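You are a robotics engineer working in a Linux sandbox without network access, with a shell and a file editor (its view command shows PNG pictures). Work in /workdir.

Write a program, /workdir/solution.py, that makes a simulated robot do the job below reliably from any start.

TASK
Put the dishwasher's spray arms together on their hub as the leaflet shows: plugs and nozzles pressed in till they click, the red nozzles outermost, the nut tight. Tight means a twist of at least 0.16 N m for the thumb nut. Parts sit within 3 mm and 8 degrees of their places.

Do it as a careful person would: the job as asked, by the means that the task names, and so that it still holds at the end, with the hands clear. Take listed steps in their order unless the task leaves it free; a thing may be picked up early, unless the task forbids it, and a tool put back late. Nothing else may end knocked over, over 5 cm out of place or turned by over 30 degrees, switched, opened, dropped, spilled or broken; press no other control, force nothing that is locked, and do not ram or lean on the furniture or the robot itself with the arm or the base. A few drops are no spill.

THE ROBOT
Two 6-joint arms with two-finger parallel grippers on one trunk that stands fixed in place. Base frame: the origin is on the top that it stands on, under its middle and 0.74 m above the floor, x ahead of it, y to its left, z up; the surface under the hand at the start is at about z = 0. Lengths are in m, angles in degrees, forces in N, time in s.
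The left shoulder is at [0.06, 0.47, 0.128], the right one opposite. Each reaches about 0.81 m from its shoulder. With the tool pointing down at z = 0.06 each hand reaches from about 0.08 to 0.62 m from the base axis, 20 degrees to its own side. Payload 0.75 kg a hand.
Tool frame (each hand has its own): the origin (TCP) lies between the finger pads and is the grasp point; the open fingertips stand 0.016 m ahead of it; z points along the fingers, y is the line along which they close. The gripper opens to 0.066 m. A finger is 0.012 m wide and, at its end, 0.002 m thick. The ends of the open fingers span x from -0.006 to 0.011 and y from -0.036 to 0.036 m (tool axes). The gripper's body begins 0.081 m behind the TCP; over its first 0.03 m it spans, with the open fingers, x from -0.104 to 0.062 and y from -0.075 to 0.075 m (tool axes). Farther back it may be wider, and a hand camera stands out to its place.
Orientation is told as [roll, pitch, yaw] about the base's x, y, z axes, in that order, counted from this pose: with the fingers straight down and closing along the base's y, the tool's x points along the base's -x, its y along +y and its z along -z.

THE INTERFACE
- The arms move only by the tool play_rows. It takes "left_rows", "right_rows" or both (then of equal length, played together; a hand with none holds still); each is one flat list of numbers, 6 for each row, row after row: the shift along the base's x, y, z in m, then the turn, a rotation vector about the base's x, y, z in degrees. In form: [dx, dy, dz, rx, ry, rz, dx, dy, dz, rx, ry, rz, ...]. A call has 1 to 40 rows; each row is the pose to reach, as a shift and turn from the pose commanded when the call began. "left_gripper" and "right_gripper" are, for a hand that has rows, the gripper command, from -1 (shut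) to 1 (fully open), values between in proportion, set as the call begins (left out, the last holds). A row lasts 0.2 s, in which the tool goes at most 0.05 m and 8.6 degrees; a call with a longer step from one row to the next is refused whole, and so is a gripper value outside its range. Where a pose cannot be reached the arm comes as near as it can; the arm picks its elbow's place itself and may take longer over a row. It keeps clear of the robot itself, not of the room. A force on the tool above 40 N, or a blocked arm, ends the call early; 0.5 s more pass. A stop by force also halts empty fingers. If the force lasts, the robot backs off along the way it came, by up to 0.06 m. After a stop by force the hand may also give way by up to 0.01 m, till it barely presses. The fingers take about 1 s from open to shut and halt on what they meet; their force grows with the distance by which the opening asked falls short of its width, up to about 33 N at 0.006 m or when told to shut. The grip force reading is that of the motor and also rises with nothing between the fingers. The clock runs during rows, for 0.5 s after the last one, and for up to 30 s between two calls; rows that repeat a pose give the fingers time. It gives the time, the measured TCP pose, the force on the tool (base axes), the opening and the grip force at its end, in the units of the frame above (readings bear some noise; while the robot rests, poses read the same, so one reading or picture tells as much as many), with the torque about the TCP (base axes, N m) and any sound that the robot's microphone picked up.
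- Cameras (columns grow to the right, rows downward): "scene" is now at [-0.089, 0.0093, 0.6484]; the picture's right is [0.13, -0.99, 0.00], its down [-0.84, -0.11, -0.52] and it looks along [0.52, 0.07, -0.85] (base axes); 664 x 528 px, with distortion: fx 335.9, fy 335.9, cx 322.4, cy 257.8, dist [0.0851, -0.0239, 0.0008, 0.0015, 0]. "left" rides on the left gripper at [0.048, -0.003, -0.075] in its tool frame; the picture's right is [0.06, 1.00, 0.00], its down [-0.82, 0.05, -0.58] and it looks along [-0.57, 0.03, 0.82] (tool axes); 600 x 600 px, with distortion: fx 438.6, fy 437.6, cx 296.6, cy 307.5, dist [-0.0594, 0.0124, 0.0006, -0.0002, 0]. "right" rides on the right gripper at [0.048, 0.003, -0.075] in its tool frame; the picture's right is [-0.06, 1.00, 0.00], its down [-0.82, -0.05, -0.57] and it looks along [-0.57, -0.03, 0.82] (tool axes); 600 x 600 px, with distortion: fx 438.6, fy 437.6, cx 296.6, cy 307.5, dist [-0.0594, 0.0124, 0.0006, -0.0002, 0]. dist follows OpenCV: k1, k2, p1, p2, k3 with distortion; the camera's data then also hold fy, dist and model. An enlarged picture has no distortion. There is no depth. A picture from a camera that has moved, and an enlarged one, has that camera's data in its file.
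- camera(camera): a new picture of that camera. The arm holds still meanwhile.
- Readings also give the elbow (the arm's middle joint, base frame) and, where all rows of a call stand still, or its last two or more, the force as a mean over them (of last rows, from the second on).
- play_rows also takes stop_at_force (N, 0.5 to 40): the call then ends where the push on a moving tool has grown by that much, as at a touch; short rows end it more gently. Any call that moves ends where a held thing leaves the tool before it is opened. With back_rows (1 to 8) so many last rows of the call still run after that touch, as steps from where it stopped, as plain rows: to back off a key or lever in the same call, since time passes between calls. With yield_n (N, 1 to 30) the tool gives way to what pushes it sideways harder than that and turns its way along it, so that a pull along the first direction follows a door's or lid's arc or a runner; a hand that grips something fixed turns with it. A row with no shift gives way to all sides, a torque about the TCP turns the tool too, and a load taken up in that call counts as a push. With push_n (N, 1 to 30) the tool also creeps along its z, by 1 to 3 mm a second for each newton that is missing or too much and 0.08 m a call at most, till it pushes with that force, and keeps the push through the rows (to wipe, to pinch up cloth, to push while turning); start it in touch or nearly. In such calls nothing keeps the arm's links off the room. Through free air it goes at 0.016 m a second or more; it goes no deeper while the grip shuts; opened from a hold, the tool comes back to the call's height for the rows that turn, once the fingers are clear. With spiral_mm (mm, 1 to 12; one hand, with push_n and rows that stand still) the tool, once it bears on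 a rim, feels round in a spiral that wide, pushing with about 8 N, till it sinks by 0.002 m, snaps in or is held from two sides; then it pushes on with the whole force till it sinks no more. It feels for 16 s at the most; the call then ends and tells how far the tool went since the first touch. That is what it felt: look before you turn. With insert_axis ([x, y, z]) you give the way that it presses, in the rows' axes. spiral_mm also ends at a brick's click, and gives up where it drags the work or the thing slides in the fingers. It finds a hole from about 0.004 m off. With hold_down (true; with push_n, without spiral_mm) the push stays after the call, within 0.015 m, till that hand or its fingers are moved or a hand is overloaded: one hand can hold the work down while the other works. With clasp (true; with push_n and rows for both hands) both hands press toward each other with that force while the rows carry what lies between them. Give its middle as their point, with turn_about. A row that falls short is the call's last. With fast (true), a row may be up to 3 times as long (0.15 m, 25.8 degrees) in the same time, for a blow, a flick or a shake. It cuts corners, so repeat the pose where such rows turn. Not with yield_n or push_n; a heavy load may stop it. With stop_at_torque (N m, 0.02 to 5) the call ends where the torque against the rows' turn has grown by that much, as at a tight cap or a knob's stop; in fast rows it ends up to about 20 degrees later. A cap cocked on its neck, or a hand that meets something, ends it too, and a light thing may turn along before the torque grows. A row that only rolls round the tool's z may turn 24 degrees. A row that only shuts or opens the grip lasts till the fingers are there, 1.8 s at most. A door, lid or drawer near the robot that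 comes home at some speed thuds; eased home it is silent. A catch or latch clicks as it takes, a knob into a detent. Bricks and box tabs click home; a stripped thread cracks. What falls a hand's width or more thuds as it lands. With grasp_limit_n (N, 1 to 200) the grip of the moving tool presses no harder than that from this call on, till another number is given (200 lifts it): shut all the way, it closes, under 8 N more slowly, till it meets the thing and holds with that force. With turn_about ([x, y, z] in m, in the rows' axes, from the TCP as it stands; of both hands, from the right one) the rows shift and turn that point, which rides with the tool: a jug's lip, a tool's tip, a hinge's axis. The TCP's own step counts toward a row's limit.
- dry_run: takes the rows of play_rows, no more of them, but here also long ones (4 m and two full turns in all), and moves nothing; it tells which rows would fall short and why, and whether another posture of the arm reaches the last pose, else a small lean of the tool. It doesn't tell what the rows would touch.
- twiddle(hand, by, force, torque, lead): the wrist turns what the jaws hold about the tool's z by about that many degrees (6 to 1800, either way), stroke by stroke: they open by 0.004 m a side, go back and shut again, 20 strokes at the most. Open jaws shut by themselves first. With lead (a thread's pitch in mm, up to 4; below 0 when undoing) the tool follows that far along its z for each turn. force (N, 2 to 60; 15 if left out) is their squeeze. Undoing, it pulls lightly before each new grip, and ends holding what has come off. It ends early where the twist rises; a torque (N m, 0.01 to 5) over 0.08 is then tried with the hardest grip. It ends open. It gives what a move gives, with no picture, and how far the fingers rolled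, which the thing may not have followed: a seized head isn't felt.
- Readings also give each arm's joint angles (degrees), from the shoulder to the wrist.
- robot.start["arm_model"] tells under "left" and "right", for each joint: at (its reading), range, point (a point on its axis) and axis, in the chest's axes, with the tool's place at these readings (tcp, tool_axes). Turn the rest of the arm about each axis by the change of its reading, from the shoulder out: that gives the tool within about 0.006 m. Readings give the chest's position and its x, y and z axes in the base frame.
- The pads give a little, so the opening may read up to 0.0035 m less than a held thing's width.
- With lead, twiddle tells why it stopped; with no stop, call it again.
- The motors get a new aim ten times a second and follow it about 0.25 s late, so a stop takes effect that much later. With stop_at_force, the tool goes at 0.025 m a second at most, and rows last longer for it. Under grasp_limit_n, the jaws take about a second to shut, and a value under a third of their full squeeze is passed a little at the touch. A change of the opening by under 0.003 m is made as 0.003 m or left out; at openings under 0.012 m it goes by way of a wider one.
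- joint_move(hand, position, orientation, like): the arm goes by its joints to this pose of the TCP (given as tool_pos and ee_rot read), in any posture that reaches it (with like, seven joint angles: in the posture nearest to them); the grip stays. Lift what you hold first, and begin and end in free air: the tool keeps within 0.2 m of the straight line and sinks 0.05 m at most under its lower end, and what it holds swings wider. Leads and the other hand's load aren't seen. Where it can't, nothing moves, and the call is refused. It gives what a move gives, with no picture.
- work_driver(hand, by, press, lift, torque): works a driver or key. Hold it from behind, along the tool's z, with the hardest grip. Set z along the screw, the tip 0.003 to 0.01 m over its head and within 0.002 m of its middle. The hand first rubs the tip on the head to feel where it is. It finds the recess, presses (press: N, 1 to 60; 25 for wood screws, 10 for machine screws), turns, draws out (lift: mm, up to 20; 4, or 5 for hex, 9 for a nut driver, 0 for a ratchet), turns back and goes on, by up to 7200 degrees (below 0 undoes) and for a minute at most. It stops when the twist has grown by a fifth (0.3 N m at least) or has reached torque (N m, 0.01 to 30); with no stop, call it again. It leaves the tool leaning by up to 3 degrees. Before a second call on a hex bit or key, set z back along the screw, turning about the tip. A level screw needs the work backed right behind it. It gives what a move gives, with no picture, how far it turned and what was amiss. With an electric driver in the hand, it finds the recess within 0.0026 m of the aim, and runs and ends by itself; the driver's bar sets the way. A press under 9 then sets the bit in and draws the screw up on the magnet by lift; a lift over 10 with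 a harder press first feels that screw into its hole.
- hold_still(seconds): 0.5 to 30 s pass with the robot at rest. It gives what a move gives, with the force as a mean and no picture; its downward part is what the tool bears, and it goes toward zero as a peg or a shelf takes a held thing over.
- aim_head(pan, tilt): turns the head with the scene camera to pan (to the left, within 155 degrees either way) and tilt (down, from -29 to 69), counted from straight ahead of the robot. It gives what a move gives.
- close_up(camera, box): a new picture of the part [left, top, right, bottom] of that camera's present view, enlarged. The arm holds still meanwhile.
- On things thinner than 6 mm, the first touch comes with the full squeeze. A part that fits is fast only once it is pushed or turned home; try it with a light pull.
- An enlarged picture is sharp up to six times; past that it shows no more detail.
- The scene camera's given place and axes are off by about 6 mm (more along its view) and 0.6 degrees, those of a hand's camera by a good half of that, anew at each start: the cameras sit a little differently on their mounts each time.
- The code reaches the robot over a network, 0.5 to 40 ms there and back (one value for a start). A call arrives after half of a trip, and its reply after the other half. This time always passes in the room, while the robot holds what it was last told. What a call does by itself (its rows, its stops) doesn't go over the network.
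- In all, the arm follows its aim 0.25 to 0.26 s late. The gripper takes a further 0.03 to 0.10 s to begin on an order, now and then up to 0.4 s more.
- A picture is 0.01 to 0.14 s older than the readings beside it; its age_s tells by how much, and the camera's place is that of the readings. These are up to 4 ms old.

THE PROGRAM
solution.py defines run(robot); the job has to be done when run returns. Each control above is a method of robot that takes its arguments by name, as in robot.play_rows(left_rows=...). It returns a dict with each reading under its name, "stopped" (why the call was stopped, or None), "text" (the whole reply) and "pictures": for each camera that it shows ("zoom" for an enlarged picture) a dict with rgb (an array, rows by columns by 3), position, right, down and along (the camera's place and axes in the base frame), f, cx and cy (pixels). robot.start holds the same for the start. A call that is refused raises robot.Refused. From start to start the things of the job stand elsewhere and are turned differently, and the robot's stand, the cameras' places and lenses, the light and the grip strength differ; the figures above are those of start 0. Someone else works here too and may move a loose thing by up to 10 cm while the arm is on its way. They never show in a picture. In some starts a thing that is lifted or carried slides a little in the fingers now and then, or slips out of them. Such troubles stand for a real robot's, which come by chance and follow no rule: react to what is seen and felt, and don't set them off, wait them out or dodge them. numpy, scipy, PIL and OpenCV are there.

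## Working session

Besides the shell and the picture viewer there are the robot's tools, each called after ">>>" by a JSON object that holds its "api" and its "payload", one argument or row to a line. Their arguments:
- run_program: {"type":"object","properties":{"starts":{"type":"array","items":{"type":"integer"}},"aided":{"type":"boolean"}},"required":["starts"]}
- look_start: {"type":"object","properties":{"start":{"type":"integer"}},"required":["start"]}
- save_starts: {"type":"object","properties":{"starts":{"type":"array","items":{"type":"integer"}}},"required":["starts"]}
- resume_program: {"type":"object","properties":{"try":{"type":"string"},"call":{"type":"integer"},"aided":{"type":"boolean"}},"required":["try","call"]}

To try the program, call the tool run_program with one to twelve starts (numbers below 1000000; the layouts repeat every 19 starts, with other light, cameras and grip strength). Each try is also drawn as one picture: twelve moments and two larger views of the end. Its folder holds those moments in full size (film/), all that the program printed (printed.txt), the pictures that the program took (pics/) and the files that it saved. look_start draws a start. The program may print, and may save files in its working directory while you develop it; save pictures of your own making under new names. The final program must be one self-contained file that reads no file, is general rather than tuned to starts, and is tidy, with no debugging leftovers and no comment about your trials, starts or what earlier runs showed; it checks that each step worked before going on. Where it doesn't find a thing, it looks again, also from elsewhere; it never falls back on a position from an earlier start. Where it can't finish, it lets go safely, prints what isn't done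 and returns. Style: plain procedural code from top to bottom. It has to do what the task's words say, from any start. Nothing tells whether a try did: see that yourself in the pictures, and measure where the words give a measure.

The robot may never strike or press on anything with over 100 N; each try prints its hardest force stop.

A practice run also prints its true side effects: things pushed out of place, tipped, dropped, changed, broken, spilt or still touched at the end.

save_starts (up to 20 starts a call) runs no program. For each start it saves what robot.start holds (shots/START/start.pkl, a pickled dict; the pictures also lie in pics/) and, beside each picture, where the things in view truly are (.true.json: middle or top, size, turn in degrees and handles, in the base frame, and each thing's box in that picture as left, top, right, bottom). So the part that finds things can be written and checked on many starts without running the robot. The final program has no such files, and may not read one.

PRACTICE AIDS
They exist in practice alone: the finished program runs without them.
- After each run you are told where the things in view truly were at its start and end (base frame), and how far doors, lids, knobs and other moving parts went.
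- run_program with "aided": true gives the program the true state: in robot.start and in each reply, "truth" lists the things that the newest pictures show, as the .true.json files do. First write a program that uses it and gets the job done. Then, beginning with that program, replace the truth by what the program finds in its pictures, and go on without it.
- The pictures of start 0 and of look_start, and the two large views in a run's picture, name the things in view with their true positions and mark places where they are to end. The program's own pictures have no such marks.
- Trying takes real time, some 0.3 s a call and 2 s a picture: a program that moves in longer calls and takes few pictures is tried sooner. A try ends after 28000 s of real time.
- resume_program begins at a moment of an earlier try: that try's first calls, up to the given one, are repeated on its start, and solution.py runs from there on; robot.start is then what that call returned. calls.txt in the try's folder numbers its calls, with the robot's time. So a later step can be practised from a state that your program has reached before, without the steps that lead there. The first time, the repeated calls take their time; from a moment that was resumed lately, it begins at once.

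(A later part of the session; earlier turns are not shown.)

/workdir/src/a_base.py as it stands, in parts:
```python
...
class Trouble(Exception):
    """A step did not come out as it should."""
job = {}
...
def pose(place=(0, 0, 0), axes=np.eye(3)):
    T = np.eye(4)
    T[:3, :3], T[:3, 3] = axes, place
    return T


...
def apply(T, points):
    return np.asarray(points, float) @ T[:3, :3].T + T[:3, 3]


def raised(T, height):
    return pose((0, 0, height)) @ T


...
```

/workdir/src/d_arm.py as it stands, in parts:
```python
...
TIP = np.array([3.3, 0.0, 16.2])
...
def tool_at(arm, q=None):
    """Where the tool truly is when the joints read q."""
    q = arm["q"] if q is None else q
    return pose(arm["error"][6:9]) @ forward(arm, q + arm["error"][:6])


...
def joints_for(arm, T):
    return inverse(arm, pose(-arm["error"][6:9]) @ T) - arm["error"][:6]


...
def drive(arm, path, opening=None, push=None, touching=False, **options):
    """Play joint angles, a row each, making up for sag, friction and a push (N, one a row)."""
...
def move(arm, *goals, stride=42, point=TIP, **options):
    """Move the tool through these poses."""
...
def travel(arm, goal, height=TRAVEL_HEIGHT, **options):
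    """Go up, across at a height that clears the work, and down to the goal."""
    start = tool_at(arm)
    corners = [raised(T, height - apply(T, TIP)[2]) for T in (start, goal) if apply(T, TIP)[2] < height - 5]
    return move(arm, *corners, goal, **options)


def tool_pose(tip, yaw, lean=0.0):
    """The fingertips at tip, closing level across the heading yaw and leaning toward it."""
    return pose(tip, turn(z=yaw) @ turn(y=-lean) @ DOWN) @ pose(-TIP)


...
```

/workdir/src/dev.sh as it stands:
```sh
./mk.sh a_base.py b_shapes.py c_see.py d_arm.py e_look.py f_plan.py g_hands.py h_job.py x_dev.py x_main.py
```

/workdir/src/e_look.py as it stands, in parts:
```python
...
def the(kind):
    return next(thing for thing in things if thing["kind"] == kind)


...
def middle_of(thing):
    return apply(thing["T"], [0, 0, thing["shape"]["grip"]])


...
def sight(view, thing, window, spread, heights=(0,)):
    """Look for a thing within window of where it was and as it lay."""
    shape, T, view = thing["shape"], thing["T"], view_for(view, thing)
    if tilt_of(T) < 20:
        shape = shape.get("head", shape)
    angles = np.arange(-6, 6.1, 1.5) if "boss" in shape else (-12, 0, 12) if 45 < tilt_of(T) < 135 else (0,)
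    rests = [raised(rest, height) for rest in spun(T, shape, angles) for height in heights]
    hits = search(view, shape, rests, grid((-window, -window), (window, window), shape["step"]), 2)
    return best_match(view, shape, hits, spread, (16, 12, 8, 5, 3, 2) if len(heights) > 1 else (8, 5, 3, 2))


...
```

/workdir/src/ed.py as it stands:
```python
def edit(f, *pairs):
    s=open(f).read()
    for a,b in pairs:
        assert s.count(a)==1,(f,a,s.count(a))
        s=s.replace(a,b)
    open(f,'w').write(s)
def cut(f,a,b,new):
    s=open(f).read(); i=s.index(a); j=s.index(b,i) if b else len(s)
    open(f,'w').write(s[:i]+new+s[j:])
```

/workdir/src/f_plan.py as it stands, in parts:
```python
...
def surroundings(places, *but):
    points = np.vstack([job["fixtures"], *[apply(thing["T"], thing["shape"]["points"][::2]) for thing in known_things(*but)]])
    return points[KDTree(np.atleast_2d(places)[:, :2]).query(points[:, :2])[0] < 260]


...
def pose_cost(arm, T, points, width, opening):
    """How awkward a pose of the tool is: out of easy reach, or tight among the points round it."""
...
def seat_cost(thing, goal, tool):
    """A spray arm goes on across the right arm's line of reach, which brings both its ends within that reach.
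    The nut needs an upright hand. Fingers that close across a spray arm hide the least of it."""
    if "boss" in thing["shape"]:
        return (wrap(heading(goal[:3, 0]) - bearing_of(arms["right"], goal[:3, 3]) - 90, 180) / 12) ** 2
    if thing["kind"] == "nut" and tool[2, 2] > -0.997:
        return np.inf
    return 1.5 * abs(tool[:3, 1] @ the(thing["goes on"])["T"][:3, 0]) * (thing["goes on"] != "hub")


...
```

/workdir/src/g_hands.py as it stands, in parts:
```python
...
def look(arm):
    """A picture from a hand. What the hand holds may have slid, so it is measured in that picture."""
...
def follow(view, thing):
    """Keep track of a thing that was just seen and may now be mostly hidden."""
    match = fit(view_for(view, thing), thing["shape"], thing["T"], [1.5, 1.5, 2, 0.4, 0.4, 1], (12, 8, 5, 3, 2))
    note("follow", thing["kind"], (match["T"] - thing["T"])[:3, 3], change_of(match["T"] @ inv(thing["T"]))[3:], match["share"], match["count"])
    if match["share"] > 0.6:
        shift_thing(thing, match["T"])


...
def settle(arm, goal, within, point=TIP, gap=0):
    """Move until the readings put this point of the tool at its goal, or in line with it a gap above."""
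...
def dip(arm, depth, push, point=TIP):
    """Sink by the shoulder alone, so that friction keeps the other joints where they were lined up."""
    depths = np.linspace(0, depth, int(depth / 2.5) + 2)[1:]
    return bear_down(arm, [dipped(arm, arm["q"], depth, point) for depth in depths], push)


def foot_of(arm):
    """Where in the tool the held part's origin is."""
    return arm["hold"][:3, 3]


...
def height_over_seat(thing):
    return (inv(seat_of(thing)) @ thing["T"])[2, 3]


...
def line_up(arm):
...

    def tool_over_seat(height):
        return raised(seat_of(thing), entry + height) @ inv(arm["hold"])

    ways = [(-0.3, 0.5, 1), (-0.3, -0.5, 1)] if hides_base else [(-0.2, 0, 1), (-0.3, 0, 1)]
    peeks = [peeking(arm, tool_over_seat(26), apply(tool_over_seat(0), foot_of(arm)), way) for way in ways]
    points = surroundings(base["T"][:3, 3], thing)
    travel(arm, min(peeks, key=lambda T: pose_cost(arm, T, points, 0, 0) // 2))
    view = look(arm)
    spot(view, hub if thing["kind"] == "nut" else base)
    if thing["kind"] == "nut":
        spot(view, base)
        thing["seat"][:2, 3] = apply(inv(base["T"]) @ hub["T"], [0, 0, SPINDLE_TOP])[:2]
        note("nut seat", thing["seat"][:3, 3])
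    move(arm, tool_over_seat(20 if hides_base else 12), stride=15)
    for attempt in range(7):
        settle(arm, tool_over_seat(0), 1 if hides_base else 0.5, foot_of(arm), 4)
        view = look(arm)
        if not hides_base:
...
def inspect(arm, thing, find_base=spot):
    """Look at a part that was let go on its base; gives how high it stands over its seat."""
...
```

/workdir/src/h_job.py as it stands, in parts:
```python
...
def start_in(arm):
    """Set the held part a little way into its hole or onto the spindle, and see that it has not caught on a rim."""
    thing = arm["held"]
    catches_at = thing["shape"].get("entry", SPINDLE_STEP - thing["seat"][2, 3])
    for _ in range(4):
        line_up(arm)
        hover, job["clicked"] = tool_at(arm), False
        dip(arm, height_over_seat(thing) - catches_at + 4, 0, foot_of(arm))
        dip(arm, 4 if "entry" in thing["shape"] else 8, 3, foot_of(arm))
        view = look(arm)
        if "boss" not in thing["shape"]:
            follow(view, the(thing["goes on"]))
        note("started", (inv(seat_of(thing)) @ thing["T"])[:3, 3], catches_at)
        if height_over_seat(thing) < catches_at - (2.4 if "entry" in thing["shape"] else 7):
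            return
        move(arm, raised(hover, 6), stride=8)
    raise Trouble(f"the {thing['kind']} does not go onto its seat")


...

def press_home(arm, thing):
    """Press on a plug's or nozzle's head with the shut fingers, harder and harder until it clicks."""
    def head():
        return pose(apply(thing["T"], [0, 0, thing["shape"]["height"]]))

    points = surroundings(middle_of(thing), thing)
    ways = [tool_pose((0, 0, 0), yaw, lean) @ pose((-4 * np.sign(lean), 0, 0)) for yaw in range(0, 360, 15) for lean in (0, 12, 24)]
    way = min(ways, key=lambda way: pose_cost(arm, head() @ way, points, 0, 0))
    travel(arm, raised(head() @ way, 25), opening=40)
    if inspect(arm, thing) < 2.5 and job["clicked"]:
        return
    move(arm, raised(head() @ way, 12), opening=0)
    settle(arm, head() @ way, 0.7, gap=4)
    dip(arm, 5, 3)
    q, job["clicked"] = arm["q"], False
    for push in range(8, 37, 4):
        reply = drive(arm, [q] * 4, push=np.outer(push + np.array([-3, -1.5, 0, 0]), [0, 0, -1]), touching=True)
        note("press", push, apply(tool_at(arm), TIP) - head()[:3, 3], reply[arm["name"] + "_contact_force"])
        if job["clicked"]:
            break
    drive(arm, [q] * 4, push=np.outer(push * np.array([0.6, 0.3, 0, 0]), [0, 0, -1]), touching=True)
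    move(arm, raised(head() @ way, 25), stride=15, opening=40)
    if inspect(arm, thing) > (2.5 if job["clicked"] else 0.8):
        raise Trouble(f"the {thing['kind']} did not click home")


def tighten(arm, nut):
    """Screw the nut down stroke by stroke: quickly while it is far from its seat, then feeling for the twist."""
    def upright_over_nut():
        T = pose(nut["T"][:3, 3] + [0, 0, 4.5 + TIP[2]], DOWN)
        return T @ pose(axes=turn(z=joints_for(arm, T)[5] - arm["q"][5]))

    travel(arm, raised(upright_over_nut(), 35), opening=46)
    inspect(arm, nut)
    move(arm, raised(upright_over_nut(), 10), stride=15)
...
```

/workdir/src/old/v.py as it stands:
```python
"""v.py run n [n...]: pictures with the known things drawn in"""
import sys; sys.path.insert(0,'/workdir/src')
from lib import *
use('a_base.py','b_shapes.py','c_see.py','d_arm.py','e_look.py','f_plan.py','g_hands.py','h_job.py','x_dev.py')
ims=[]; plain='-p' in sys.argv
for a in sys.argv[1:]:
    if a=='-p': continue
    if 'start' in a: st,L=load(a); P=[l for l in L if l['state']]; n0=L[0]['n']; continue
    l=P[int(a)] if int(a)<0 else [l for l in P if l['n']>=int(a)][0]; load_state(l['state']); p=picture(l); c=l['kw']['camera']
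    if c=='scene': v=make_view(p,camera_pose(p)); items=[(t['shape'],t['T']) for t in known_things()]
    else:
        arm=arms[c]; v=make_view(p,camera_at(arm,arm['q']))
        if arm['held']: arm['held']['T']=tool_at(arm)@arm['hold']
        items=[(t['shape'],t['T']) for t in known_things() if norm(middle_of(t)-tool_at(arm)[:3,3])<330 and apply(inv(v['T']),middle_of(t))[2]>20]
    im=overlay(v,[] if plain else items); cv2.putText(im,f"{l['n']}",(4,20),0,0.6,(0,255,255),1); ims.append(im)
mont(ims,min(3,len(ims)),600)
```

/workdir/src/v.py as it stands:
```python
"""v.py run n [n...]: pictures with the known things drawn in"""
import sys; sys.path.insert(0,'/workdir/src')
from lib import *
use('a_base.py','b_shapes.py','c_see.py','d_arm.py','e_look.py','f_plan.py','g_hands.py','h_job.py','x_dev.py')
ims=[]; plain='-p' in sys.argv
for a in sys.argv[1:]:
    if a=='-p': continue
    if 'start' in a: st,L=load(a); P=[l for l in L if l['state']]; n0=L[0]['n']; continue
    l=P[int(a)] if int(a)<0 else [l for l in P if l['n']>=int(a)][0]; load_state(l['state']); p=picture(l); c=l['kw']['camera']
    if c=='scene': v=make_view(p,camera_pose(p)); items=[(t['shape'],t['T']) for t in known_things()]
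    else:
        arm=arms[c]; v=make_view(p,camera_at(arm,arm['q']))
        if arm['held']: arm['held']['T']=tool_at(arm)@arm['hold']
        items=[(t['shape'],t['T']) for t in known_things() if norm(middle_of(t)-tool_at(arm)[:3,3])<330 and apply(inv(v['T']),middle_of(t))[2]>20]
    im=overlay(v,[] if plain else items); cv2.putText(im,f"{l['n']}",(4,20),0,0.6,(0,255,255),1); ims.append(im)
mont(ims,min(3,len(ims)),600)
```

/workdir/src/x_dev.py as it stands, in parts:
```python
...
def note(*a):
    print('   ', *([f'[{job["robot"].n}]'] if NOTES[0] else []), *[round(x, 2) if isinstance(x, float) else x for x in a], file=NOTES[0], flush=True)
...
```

```bash
cd /workdir; grep twist runs/024_start13/notes.txt | awk '{printf "%s %s/%s/%s; ", $1,$3,$4,$5}'
```

```text
[32] 50.27/0.06/0.0; [33] -59.61/0.08/0.01; [34] -160.16/0.05/-0.01; [43] 49.51/0.07/0.01; [44] -60.57/0.06/0.0; [45] -160.0/0.07/0.01; [52] 49.77/0.07/0.01; [53] -60.13/0.07/0.01; [54] -160.19/0.05/-0.01; [61] 49.88/0.05/-0.01; [62] -60.3/0.05/-0.01; [63] -159.67/0.08/0.02; [161] -67.12/0.18/0.12; [162] -70.1/0.21/0.15; [163] -72.58/0.26/0.2; [164] -75.6/0.28/0.22; [165] -78.58/0.29/0.22; [166] -81.25/0.33/0.27; 
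```

```bash
cd /workdir; for s in 0 4 9 13 14 18; do echo start $s; grep -E "press" runs/023_start$s/printed.txt | sed 's/[][,]/ /g' | awk '{printf "%s:(%.1f %.1f %.1f)F%s  ", $2,$3,$4,$5,$8; }'; echo; done; sed 's/  */ /g; s/np.float64//g' runs/024_start13/notes.txt | grep -v "survey\|turn \|twist\|hold\|settle" | cut -c1-125 | sed -n '/\[294\]/,$p' | head -90
```

```text
start 0
8:(0.4 1.0 -3.7)F6.0  12:(0.3 0.6 -3.9)F5.3  16:(0.6 0.0 -5.2)F11.5  8:(0.3 0.1 -4.0)F7.9  12:(0.1 -1.2 -4.0)F4.3  16:(0.3 -0.1 -4.6)F11.6  20:(0.1 -0.3 -5.1)F15.4  24:(0.1 -0.8 -5.1)F16.8  28:(-0.0 -1.2 -6.0)F21.1  
start 4
8:(-0.0 -0.2 -3.8)F4.3  12:(-0.5 -0.9 -4.2)F3.7  16:(-0.6 -1.2 -4.2)F9.0  20:(0.0 -1.2 -6.1)F15.6  8:(-1.9 -1.6 -4.3)F4.9  12:(-2.0 -1.4 -4.8)F11.3  16:(-1.9 -1.2 -4.5)F9.4  20:(-2.4 -1.6 -5.0)F17.2  24:(-2.6 -1.9 -5.3)F21.9  28:(-2.8 -2.1 -6.7)F27.6  
start 9
8:(-1.3 -1.3 -2.4)F3.6  12:(-1.0 -1.1 -3.4)F3.8  16:(-1.3 -1.7 -4.3)F8.4  20:(-1.6 -2.6 -4.6)F13.8  24:(-1.7 -2.8 -4.8)F16.3  28:(-1.9 -3.0 -6.3)F19.1  8:(-0.3 -0.1 -3.5)F2.0  12:(-0.5 -0.8 -3.9)F1.7  16:(-0.3 0.2 -4.5)F9.4  20:(-0.8 -1.0 -5.0)F10.0  24:(-1.2 -1.5 -5.2)F13.7  28:(-1.6 -1.1 -5.5)F20.5  32:(-1.7 -1.3 -5.7)F21.8  36:(-1.6 -1.3 -6.8)F27.4  
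start 13
8:(-1.2 -2.6 -3.9)F2.8  12:(-0.6 -2.1 -4.0)F4.9  16:(-0.7 -2.5 -4.5)F8.5  20:(0.7 -0.8 -5.0)F11.8  24:(-0.1 -2.1 -4.8)F13.1  28:(-0.2 -2.6 -5.2)F18.2  32:(-0.7 -3.2 -6.4)F20.9  8:(-0.3 0.0 -3.1)F3.7  12:(0.1 0.4 -3.5)F6.2  16:(-0.1 -0.2 -3.5)F6.9  20:(-0.1 -0.1 -3.9)F10.3  24:(-0.7 -0.4 -4.5)F14.1  28:(-0.5 -0.3 -5.8)F20.3  
start 14
8:(-0.4 -0.7 -3.7)F2.2  12:(-0.7 -0.9 -4.1)F5.0  16:(-1.1 -1.4 -4.7)F9.0  20:(-0.8 -0.6 -4.8)F10.8  24:(-0.9 -1.3 -4.7)F13.2  28:(-0.8 -0.7 -5.2)F19.6  32:(-1.7 -1.8 -6.2)F20.1  8:(0.0 -0.7 -4.2)F3.3  12:(-0.0 -0.9 -4.6)F6.0  16:(0.0 -0.8 -5.3)F16.2  20:(-0.1 -1.2 -5.3)F15.6  24:(-0.2 -2.0 -6.9)F21.2  
start 18
8:(0.1 -1.1 -4.0)F3.0  12:(1.3 0.2 -4.8)F12.1  16:(-0.4 -2.6 -4.6)F10.9  20:(0.2 -1.3 -6.3)F18.6  8:(-0.3 -0.4 -3.5)F4.1  12:(-0.8 -0.4 -4.3)F13.3  16:(-0.5 0.2 -4.2)F10.6  20:(-0.8 -0.5 -4.5)F15.9  24:(-1.1 -0.6 -4.8)F20.0  28:(-1.1 -0.4 -5.9)F23.6  
 [294] follow narrow arm [-0.77 -2.11 0.05] [ 0.04 0.03 -0.59] 0.22 22
 [294] started [-0.26 0.19 9.14] 10.1
 [297] spot narrow arm [ 0.31 -0.32 -0.44] [ 0.02 -0.01 5.06] 0.89 57
 [304] follow narrow arm [-0.68 0.74 -0.65] [ 0.07 -0.05 -0.19] 0.85 95
 [304] lined up 1.37 2.79
 [307] follow narrow arm [ 0.59 -0.57 0.73] [0.05 0.03 0.09] 0.9 86
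 [307] lined up 1.08 1.23
 [311] follow narrow arm [-0.66 0.36 -0.44] [-0.06 -0.18 -0.07] 0.84 91
 [311] lined up 0.5 0.34
 [314] follow narrow arm [ 0.11 -0.01 -0.68] [-0.92 -1.78 -1.69] 0.98 83
 [314] started [-0.8 -0.38 9.76] 10.1
 [317] spot narrow arm [-1.15 0.12 1.69] [0.35 0.69 0.83] 0.88 69
 [321] follow narrow arm [ 1.33 -0.48 -0.19] [ 0.63 1.04 -0.03] 0.97 88
 [321] lined up 1.36 -1.3
 [325] follow narrow arm [-0.44 0.07 -0.17] [ 0.09 -0. -0.1 ] 0.94 94
 [325] lined up 0.65 -0.81
 [328] follow narrow arm [ 0.78 0.55 -1.53] [-0.11 -0.17 -1.05] 0.41 36
 [328] started [ 0.66 -1.61 6.79] 10.1
 [333] spot narrow arm [ 0.31 -0.01 0.07] [-0.5 0. -1.51] 0.93 149
 [333] inspect white nozzle [-0.56 -0.67 7.75 0.07 -1.99 -0. ] 0.88 70
 [337] press 8 [ 0.9 1.26 -1.31] [0.8, 5.5, 9.1]
 [338] press 12 [ 0.53 1.15 -2.52] [1.7, 1.2, 10.1]
 [339] press 16 [ 0.18 0.81 -3.31] [-1.3, -4.3, 8.9]
 [340] press 20 [-0.05 0.5 -3.4 ] [1.3, 4.7, 14.0]
 [341] press 24 [-0.14 0.99 -3.4 ] [0.2, 2.7, 16.3]
 [342] press 28 [-0.44 0.95 -4.89] [-2.0, -2.0, 16.9]
 [343] ['heard: snap']
 [343] press 32 [-1.87 0.42 -8.77] [0.0, 3.3, 18.1]
 [346] spot narrow arm [ 0.26 0.14 -0.13] [-0.1 0.18 2.09] 0.94 159
 [346] inspect white nozzle [-0.41 -0.29 1.31 -0.33 -1.11 0. ] 0.84 66
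 [346] == white nozzle: call 595 t 901.1
 [346] grip white nozzle right 1.6 ((0.0), array([-42.97, -1.18, 132.14, 0.46, 49.53, 1.95]))
 [348] spot white nozzle [3.02 1.41 1.66] [ 0.22 -0.16 0. ] 0.95 75
 [350] spot white nozzle [ 0.17 -0.16 0.28] [ 0.03 -0.26 -0. ] 0.95 75
 [353] width 15.7 16.94 [-0.21 0.11 0.81]
 [356] spot narrow arm [ 0.92 0.55 -0.39] [-0.01 -0.52 -0.05] 0.88 121
 [360] follow narrow arm [0.16 0.11 0.27] [ 0.05 0.23 -0.09] 0.9 91
 [360] lined up 0.54 -0.33
 [363] follow narrow arm [-0.06 -0.03 -0.68] [ 0.07 0.11 -0.08] 0.37 35
 [363] started [0.82 0.84 7.19] 10.1
 [365] ['heard: thud']
 [368] spot narrow arm [-0.69 0.06 -0.06] [-0.43 0.03 3.17] 0.93 118
 [368] inspect white nozzle [ 0.04 -0.31 -0.94 0.31 0.13 0. ] 0.33 22
Trying again, as the white nozzle is not on its seat.
 [368] == trouble: call 617 t 935.5
 [376] spot narrow arm [ 4.75 -0.84 1.08] [-0.88 0.09 -1.28] 0.82 124
 [376] inspect white nozzle [-0.77 0.51 -0.84 0.93 -0.06 -0. ] 0.32 21
Trying again, as the white nozzle is not on its seat.
 [376] == trouble: call 625 t 948.6
 [382] grip white nozzle right 2.95 ((11.999999999999972), array([ -39.99, 14.37, 111.63, -13.9 , 50.44, -106.2 ]))
 [384] spot white nozzle [ 3.52 -0.28 2.19] [ 0.1 -0.01 -0. ] 0.91 72
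 [386] spot white nozzle [-0.24 -0.14 0.53] [-0.16 0. -0. ] 0.9 70
 [390] width 15.4 16.94 [-0.11 0.7 0.16]
 [393] spot narrow arm [-1.98 3.06 -0.15] [ 0.05 0.11 -0.18] 0.58 26
Trying again, as the narrow arm is not where it was.
 [393] == trouble: call 642 t 997.4
 [400] spot narrow arm [13.42 -4.35 -0.78] [ 0.21 0.39 -0.23] 0.5 38
Trying again, as the narrow arm is not where it was.
 [400] == trouble: call 649 t 1028.3
 [413] grip white nozzle right 1.61 ((0.0), array([-32.01, 2.59, 127.36, 0.46, 50.53, -2.1 ]))
 [415] spot white nozzle [2.15 0.92 1.76] [ 0.1 -0.17 0. ] 0.92 73
 [417] spot white nozzle [0.03 0.06 0.44] [ 0.05 -0.24 -0. ] 0.97 77
 [420] width 15.7 16.94 [0.39 0.4 0.44]
 [423] spot narrow arm [ 4.8 -0.7 0.79] [-0.44 -0.11 0.08] 0.8 123
 [427] follow narrow arm [0.07 0.48 0.28] [-0.18 0.21 1.23] 0.95 86
 [427] lined up 2.85 -2.76
 [433] follow narrow arm [ 0.12 -0.15 -0.01] [-0.03 0.14 0.02] 0.91 95
 [433] lined up 0.74 -0.09
 [436] follow narrow arm [-0.59 1.09 -1.44] [ 0.42 0.99 -0.2 ] 0.8 72
 [436] started [ 0.32 -0.85 7.88] 10.1
 [439] spot narrow arm [16.5 -7.86 0.32] [-0.18 -0.4 0.39] 0.36 27
Trying again, as the narrow arm is not where it was.
 [439] == trouble: call 688 t 1113.8
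 [446] spot narrow arm [-16.11 9.31 0.7 ] [-0.15 -0.39 -0.91] 0.48 27
Trying again, as the narrow arm is not where it was.
 [446] == trouble: call 695 t 1143.5
 [459] grip white nozzle right 1.64 ((0.0), array([-27.73, 16.7 , 107. , 0.46, 56.79, 2.19]))
 [461] spot white nozzle [1.61 0.13 1.77] [ 0.22 -0.19 0. ] 0.9 71
 [463] spot white nozzle [-0.22 -0.47 0.57] [-0.07 -0.25 -0. ] 0.97 77
 [469] width 15.7 16.94 [-0.46 -0.03 1.22]
 [472] spot narrow arm [ 4.7 -0.44 1.21] [-0.4 0.06 -0.66] 0.78 118
 [479] follow narrow arm [0.16 0.07 0.01] [-0.18 -0.1 -0.05] 0.88 88
 [479] lined up 0.35 -0.62
 [482] follow narrow arm [-0.3 1.24 -1.79] [ 0.21 0.74 -0.75] 0.83 74
 [482] started [ 0.5 -0.95 9.18] 10.1
 [485] spot narrow arm [ 0.38 -1.2 1.69] [-0.2 -0.49 1.45] 0.87 116
 [488] follow narrow arm [-0.1 -0.06 0.5 ] [ 0.12 -0.33 -0.28] 0.86 84
 [488] lined up 0.47 -1.45
 [491] follow narrow arm [-0.4 1.54 -3.01] [0.19 0.67 0.21] 0.78 65
 [491] started [ 0.62 -1.15 8.04] 10.1
```

View /workdir/runs/024_start13/film.png

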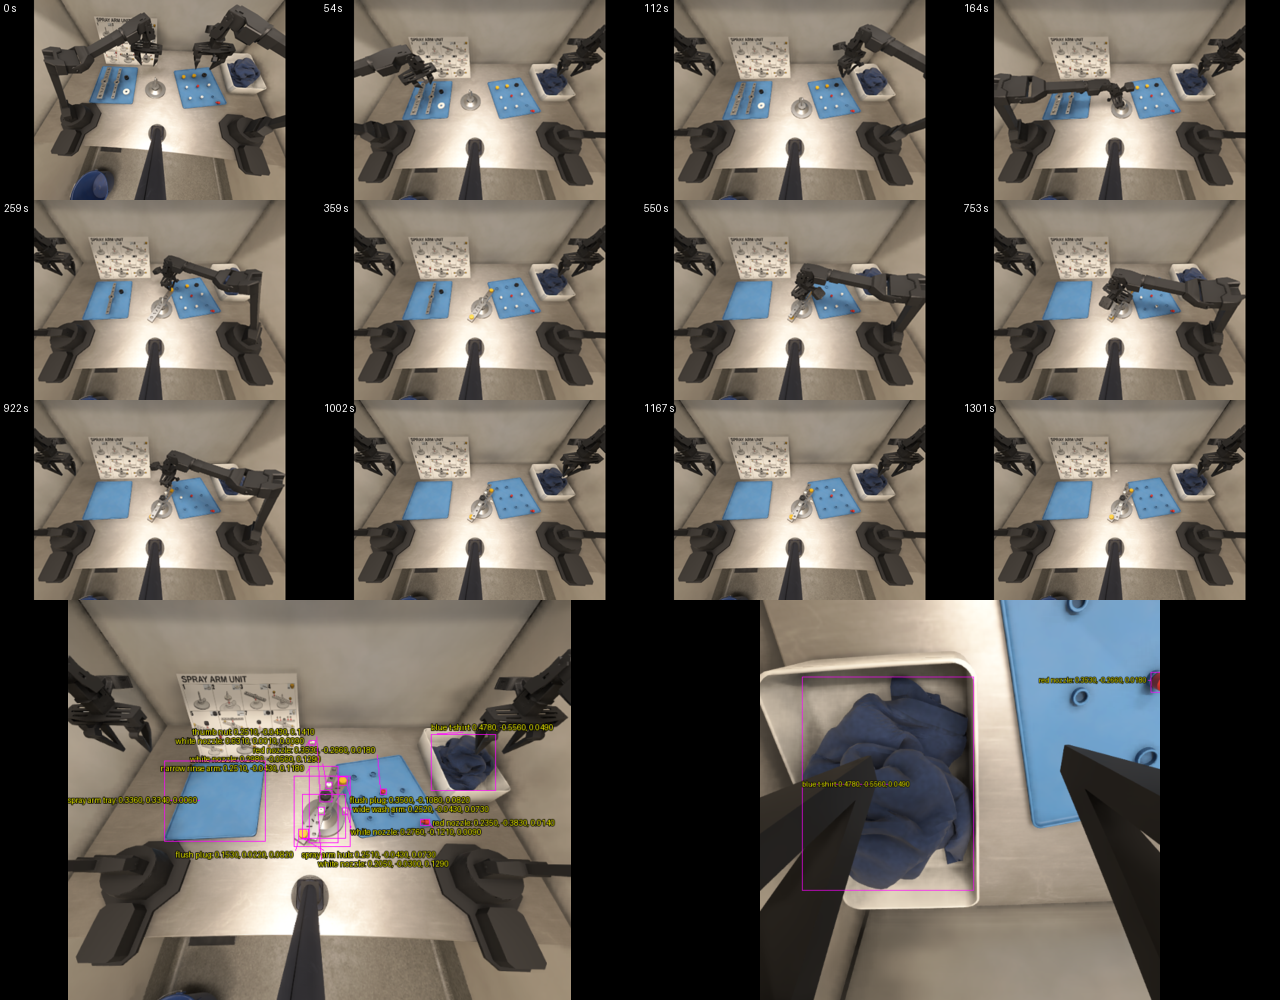

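```bash
cd /workdir; python3 src/v.py -p 024_start13 185 221 262 360 363 368
```

```text
(no output)
```

View /tmp/a.png

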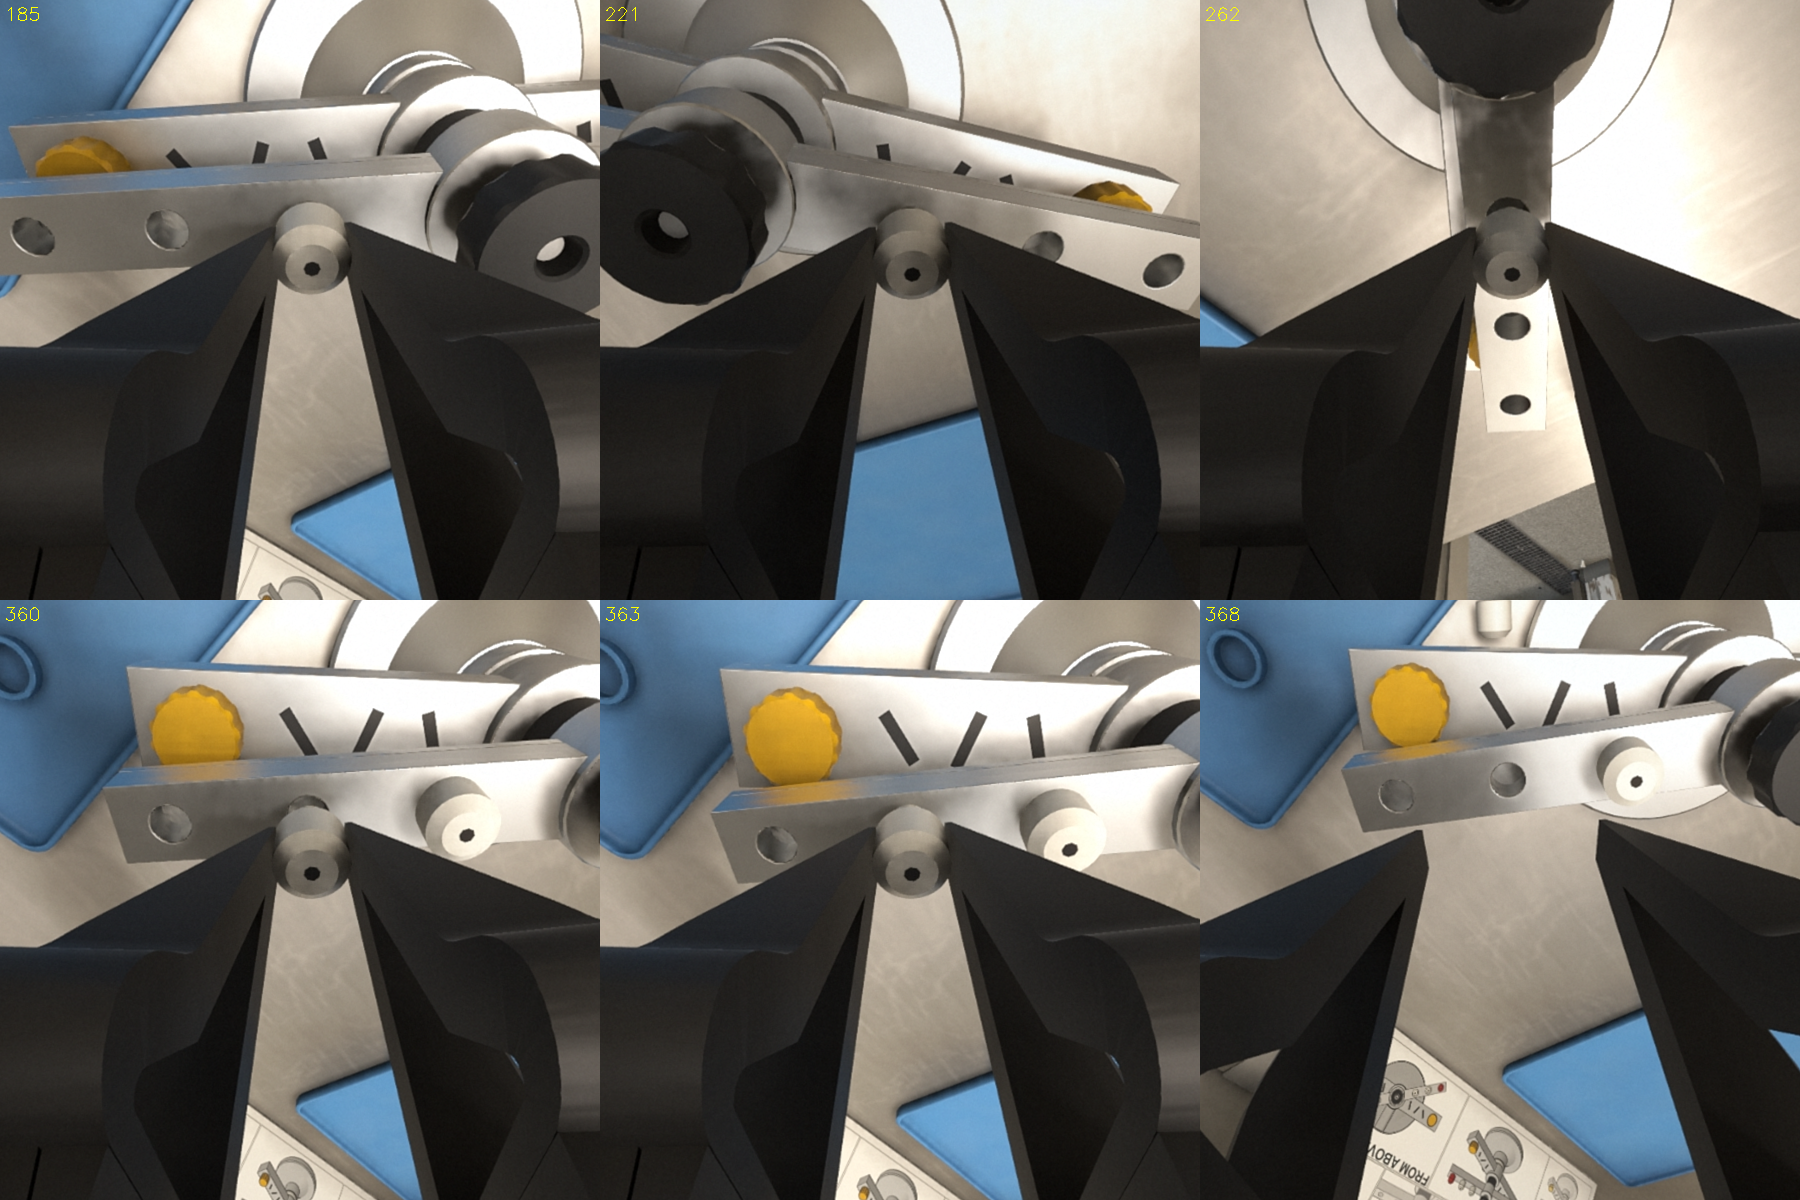

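```bash
cd /workdir; grep "turn \|survey hub" runs/024_start13/notes.txt | sed 's/  */ /g' | paste - - - | cut -c1-200; python3 src/v.py 024_start13 393 400 436 439 446 442
```

```text
 [268] survey hub 0.89 [255.57 -37.17 0. ] 0.0	 [268] turn narrow arm -1.5 0.24	 [268] turn wide arm -1.5 0.27
 [374] survey hub 0.95 [255.57 -37.17 0. ] 0.0	 [374] turn narrow arm 1.5 0.24	 [374] turn wide arm 0.0 0.28
 [382] survey hub 0.96 [255.57 -37.17 0. ] 0.0	 [382] turn narrow arm 0.0 0.21	 [382] turn wide arm 0.0 0.28
 [398] survey hub 0.95 [255.57 -37.17 0. ] 0.0	 [398] turn narrow arm 0.0 0.22	 [398] turn wide arm 0.0 0.29
 [413] survey hub 0.96 [255.57 -37.17 0. ] 0.0	 [413] turn narrow arm 0.0 0.22	 [413] turn wide arm 0.0 0.28
 [444] survey hub 0.96 [255.57 -37.17 0. ] 0.0	 [444] turn narrow arm 1.5 0.26	 [444] turn wide arm 0.0 0.27
 [459] survey hub 0.96 [255.57 -37.17 0. ] 0.0	 [459] turn narrow arm 0.0 0.26	 [459] turn wide arm 0.0 0.27
 [524] survey hub 0.9 [255.57 -37.17 0. ] 0.0	 [524] turn narrow arm 1.5 0.22	 [524] turn wide arm 0.0 0.28
```

View /tmp/a.png

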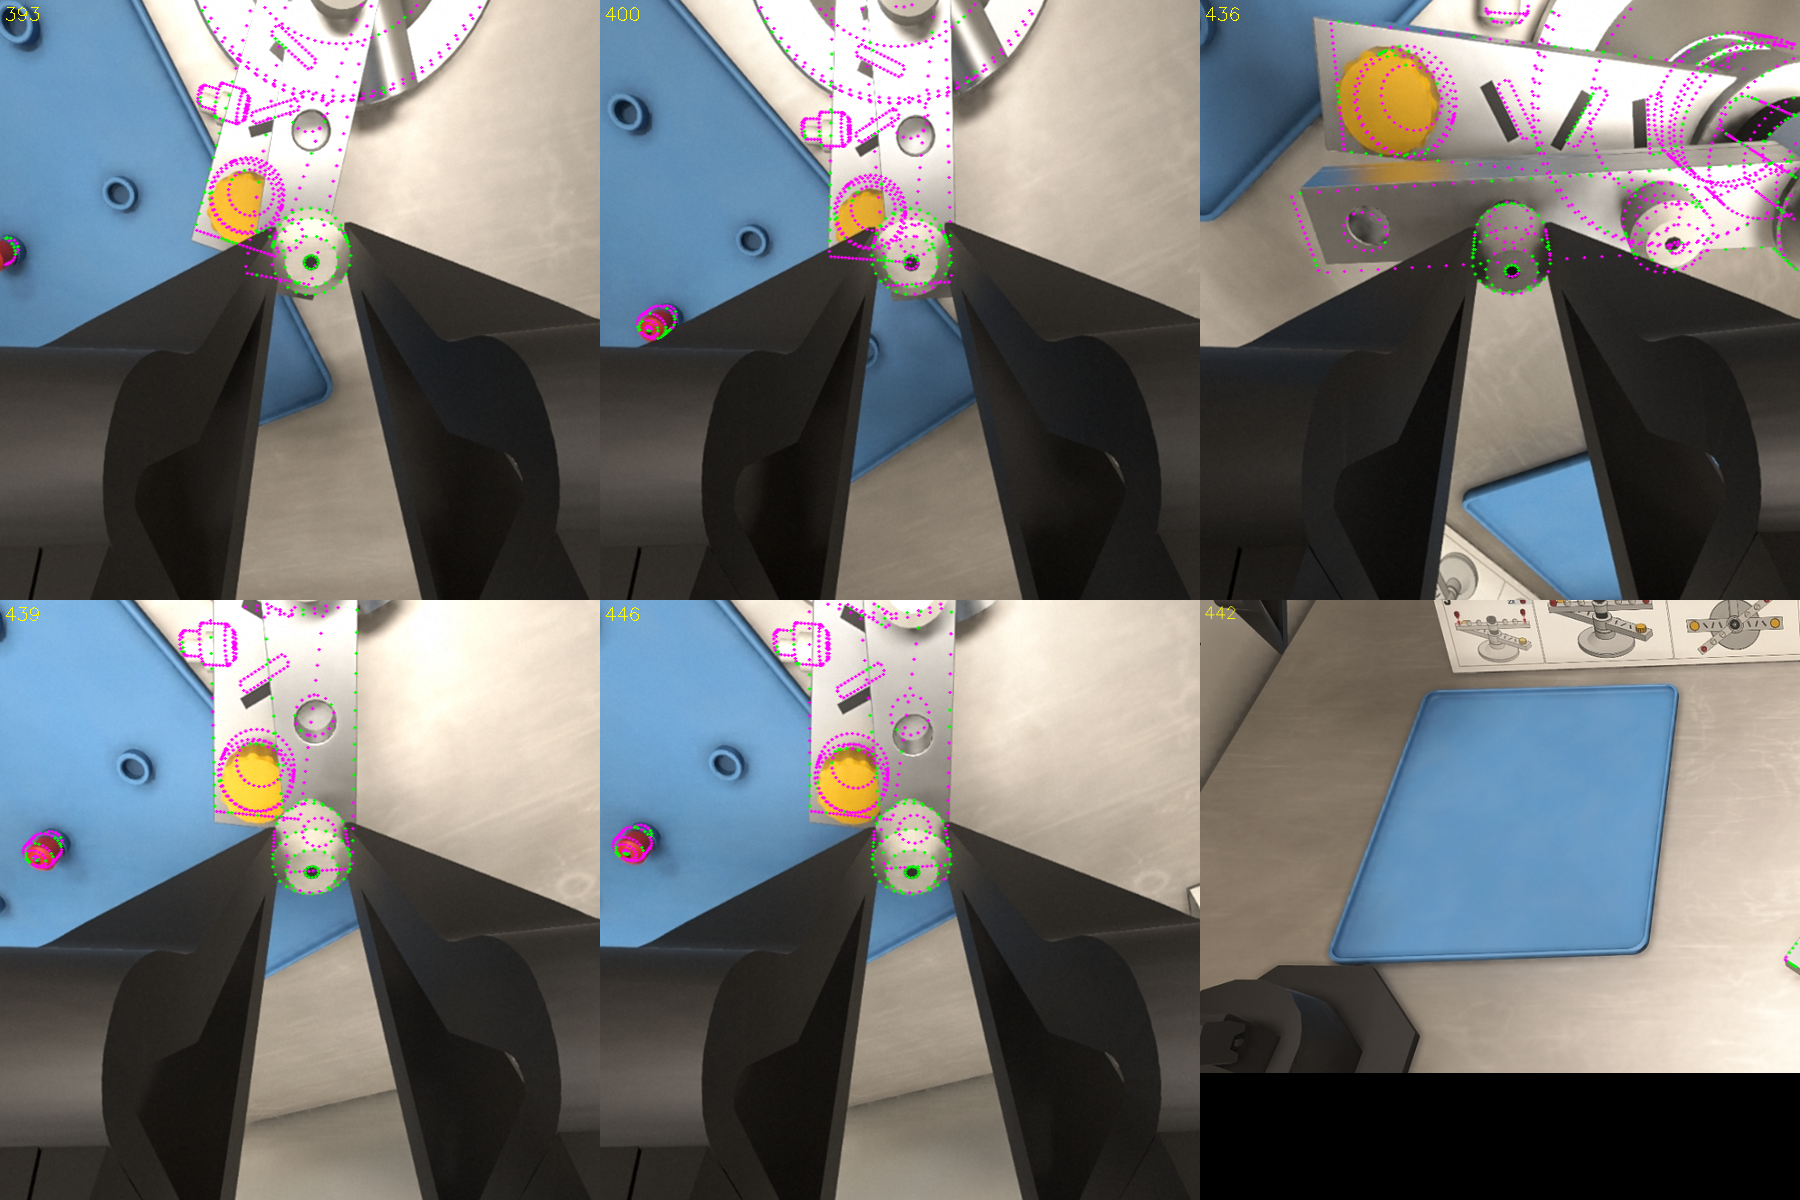

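```bash
cd /workdir/src; python3 - <<'E'
from ed import *
edit('f_plan.py',('The nut needs an upright hand. Fingers that close across a spray arm hide the least of it.','The nut needs an upright hand. A hand sees the most of a spray arm when its fingers close along it.'),
('return 1.5 * abs(tool[:3, 1] @ the(thing["goes on"])["T"][:3, 0]) * (thing["goes on"] != "hub")','return 4 * (1 - (tool[:3, 1] @ the(thing["goes on"])["T"][:3, 0]) ** 2) * (thing["goes on"] != "hub")'))
edit('e_look.py',('np.arange(-6, 6.1, 1.5) if "boss"','np.arange(-12, 12.1, 1.5) if "boss"'))
edit('g_hands.py',('[1.5, 1.5, 2, 0.4, 0.4, 1], (12, 8, 5, 3, 2))','[1.5, 1.5, 2, 0.6, 0.6, 2], (20, 12, 8, 5, 3, 2))'),
('''def foot_of(arm):''','''def press(arm):
    """Push straight down, harder and harder until something clicks, and ease off again."""
    start = tool_at(arm)
    for push in range(8, 33, 4):
        q = joints_for(arm, raised(start, max((tool_at(arm) - start)[2, 3], -12)))
        reply = drive(arm, [q] * 4, push=np.outer(push + np.array([-3, -1.5, 0, 0]), [0, 0, -1]), touching=True)
        note("press", push, apply(tool_at(arm), TIP) - apply(start, TIP), reply[arm["name"] + "_contact_force"], arm["width"])
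        if job["clicked"]:
            break
    drive(arm, [q] * 4, push=np.outer(push * np.array([0.6, 0.3, 0, 0]), [0, 0, -1]), touching=True)


def foot_of(arm):'''))
edit('h_job.py',('''        view = look(arm)
        if "boss" not in thing["shape"]:
            follow(view, the''','''        if "head" in thing["shape"]:
            press(arm)
        view = look(arm)
        if "boss" not in thing["shape"]:
            follow(view, the'''),
('''        if height_over_seat(thing) < catches_at - (2.4 if "entry" in thing["shape"] else 7):''','''        if job["clicked"] or height_over_seat(thing) < catches_at - (4 if "entry" in thing["shape"] else 7):'''),
('"""Set the held part a little way into its hole or onto the spindle, and see that it has not caught on a rim."""','"""Press the held part into its hole or start it on the spindle, and see that it has not caught on a rim."""'))
cut('h_job.py','def press_home','def tighten','''def press_home(arm, thing):
    """Check a plug or nozzle. If it has not clicked home yet, press on its head with the shut fingers."""
    def head():
        return pose(apply(thing["T"], [0, 0, thing["shape"]["height"]]))

    points = surroundings(middle_of(thing), thing)
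    ways = [tool_pose((0, 0, 0), yaw, lean) @ pose((-4 * np.sign(lean), 0, 0)) for yaw in range(0, 360, 15) for lean in (0, 12, 24)]
    way = min(ways, key=lambda way: pose_cost(arm, head() @ way, points, 0, 0) + seat_cost(thing, head(), way))
    travel(arm, raised(head() @ way, 25), opening=40)
    if inspect(arm, thing) < 2.5 and job["clicked"]:
        return
    move(arm, raised(head() @ way, 12), opening=0)
    settle(arm, head() @ way, 0.7, gap=4)
    job["clicked"] = False
    dip(arm, 5, 3)
    press(arm)
    move(arm, raised(head() @ way, 25), stride=15, opening=40)
    if inspect(arm, thing) > (2.5 if job["clicked"] else 1.2):
        raise Trouble(f"the {thing['kind']} did not click home")


''')
E
sh dev.sh
```

```text
(no output)
```

>>> {"api": "resume_program", "payload": {
  "try": "024_start13",
  "call": 418,
  "aided": true
}}

```text
start 13: the program ran to its end; ended at 1267 s after 347 calls; force stops 2, the hardest at 47 N; side effects: none; picture: runs/025_start13/film.png
truly, at the start (base frame, m): spray arm hub middle [0.309, 0.037, 0.073], turned -87.0 degrees; bearing ring middle [0.27, 0.243, 0.01], turned -87.0 degrees; wide wash arm middle [0.333, 0.409, 0.019], turned 3.0 degrees; spacer bush middle [0.391, 0.267, 0.015], turned 19.0 degrees; narrow rinse arm middle [0.337, 0.324, 0.016], turned 3.0 degrees; flush plug middle [0.43, -0.168, 0.017], turned -79.0 degrees; flush plug middle [0.446, -0.247, 0.017], turned -79.0 degrees; white nozzle middle [0.248, -0.205, 0.018], turned -79.0 degrees; white nozzle middle [0.264, -0.284, 0.018], turned -79.0 degrees; white nozzle middle [0.368, -0.344, 0.018], turned -79.0 degrees; white nozzle middle [0.337, -0.187, 0.018], turned -79.0 degrees; red nozzle middle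 [0.235, -0.383, 0.014], turned 84.0 degrees; red nozzle middle [0.353, -0.266, 0.018], turned -79.0 degrees; thumb nut middle [0.462, -0.325, 0.015], turned -79.0 degrees; nozzle tray middle [0.363, -0.269, 0.007], turned -79.0 degrees; spray arm tray middle [0.336, 0.334, 0.006], turned -87.0 degrees
truly, at the end (base frame, m): spray arm hub middle [0.254, -0.094, 0.08], turned -45.0 degrees; bearing ring middle [0.254, -0.096, 0.062], turned -70.0 degrees; wide wash arm middle [0.254, -0.094, 0.08], turned -70.0 degrees; spacer bush middle [0.254, -0.091, 0.104], turned -41.0 degrees; narrow rinse arm middle [0.253, -0.089, 0.125], turned -11.0 degrees; flush plug middle [0.293, -0.203, 0.102], turned -103.0 degrees; flush plug middle [0.215, 0.018, 0.077], turned -61.0 degrees; white nozzle middle [0.3, -0.097, 0.138], turned -71.0 degrees; white nozzle middle [0.405, -0.291, 0.018], turned -138.0 degrees; white nozzle middle [0.206, -0.079, 0.134], turned -30.0 degrees; white nozzle middle [0.335, -0.104, 0.139], turned 104.0 degrees; red nozzle middle [0.235, -0.383, 0.014], turned 170.0 degrees; red nozzle middle [0.352, -0.265, 0.018], turned -78.0 degrees; thumb nut middle [0.253, -0.087, 0.147], turned 100.0 degrees; blue t-shirt middle [0.478, -0.556, 0.049], its own corners (two of the hem, then the upper outer ends) [[0.596, -0.56, 0.007], [0.453, -0.571, 0.006], [0.594, -0.492, 0.006], [0.552, -0.62, 0.006]], the middle of its top edge [0.341, -0.534, 0.009], 12% lying open; laundry basket middle [0.475, -0.554, 0.04], turned -90.0 degrees
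restored /workdir/runs/024_start13/cp_0418.pkl
Trying again, as the white nozzle cannot be made out between the fingers.
Trying again, as the white nozzle cannot be made out between the fingers.
Trying again, as the white nozzle did not click home.
  [223] STOP stopped in row 3 (right hand): the force on the tool passed its limit at 42 N (the readings are from after the stop); the commanded pose is now the measured one
Trying again, as the right arm was stopped: stopped in row 3 (right hand): the force on the tool passed its limit at 42 N (the readings are from after the stop); the commanded pose is now the measured one.
  [244] STOP stopped in row 4 (right hand): the force on the tool passed its limit at 47 N (the readings are from after the stop); the commanded pose is now the measured one
Trying again, as the right arm was stopped: stopped in row 4 (right hand): the force on the tool passed its limit at 47 N (the readings are from after the stop); the commanded pose is now the measured one.
Trying again, as the narrow arm is not where it was.
Trying again, as the narrow arm is not where it was.
Trying again, as the narrow arm is not where it was.
Trying again, as the narrow arm is not where it was.
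Trying again, as the narrow arm is not where it was.
Trying again, as the narrow arm is not where it was.
Giving up: the tries are used up.
Not fitted: white nozzle, red nozzle, red nozzle
calls 347 sim 1266.8 real 1570
```

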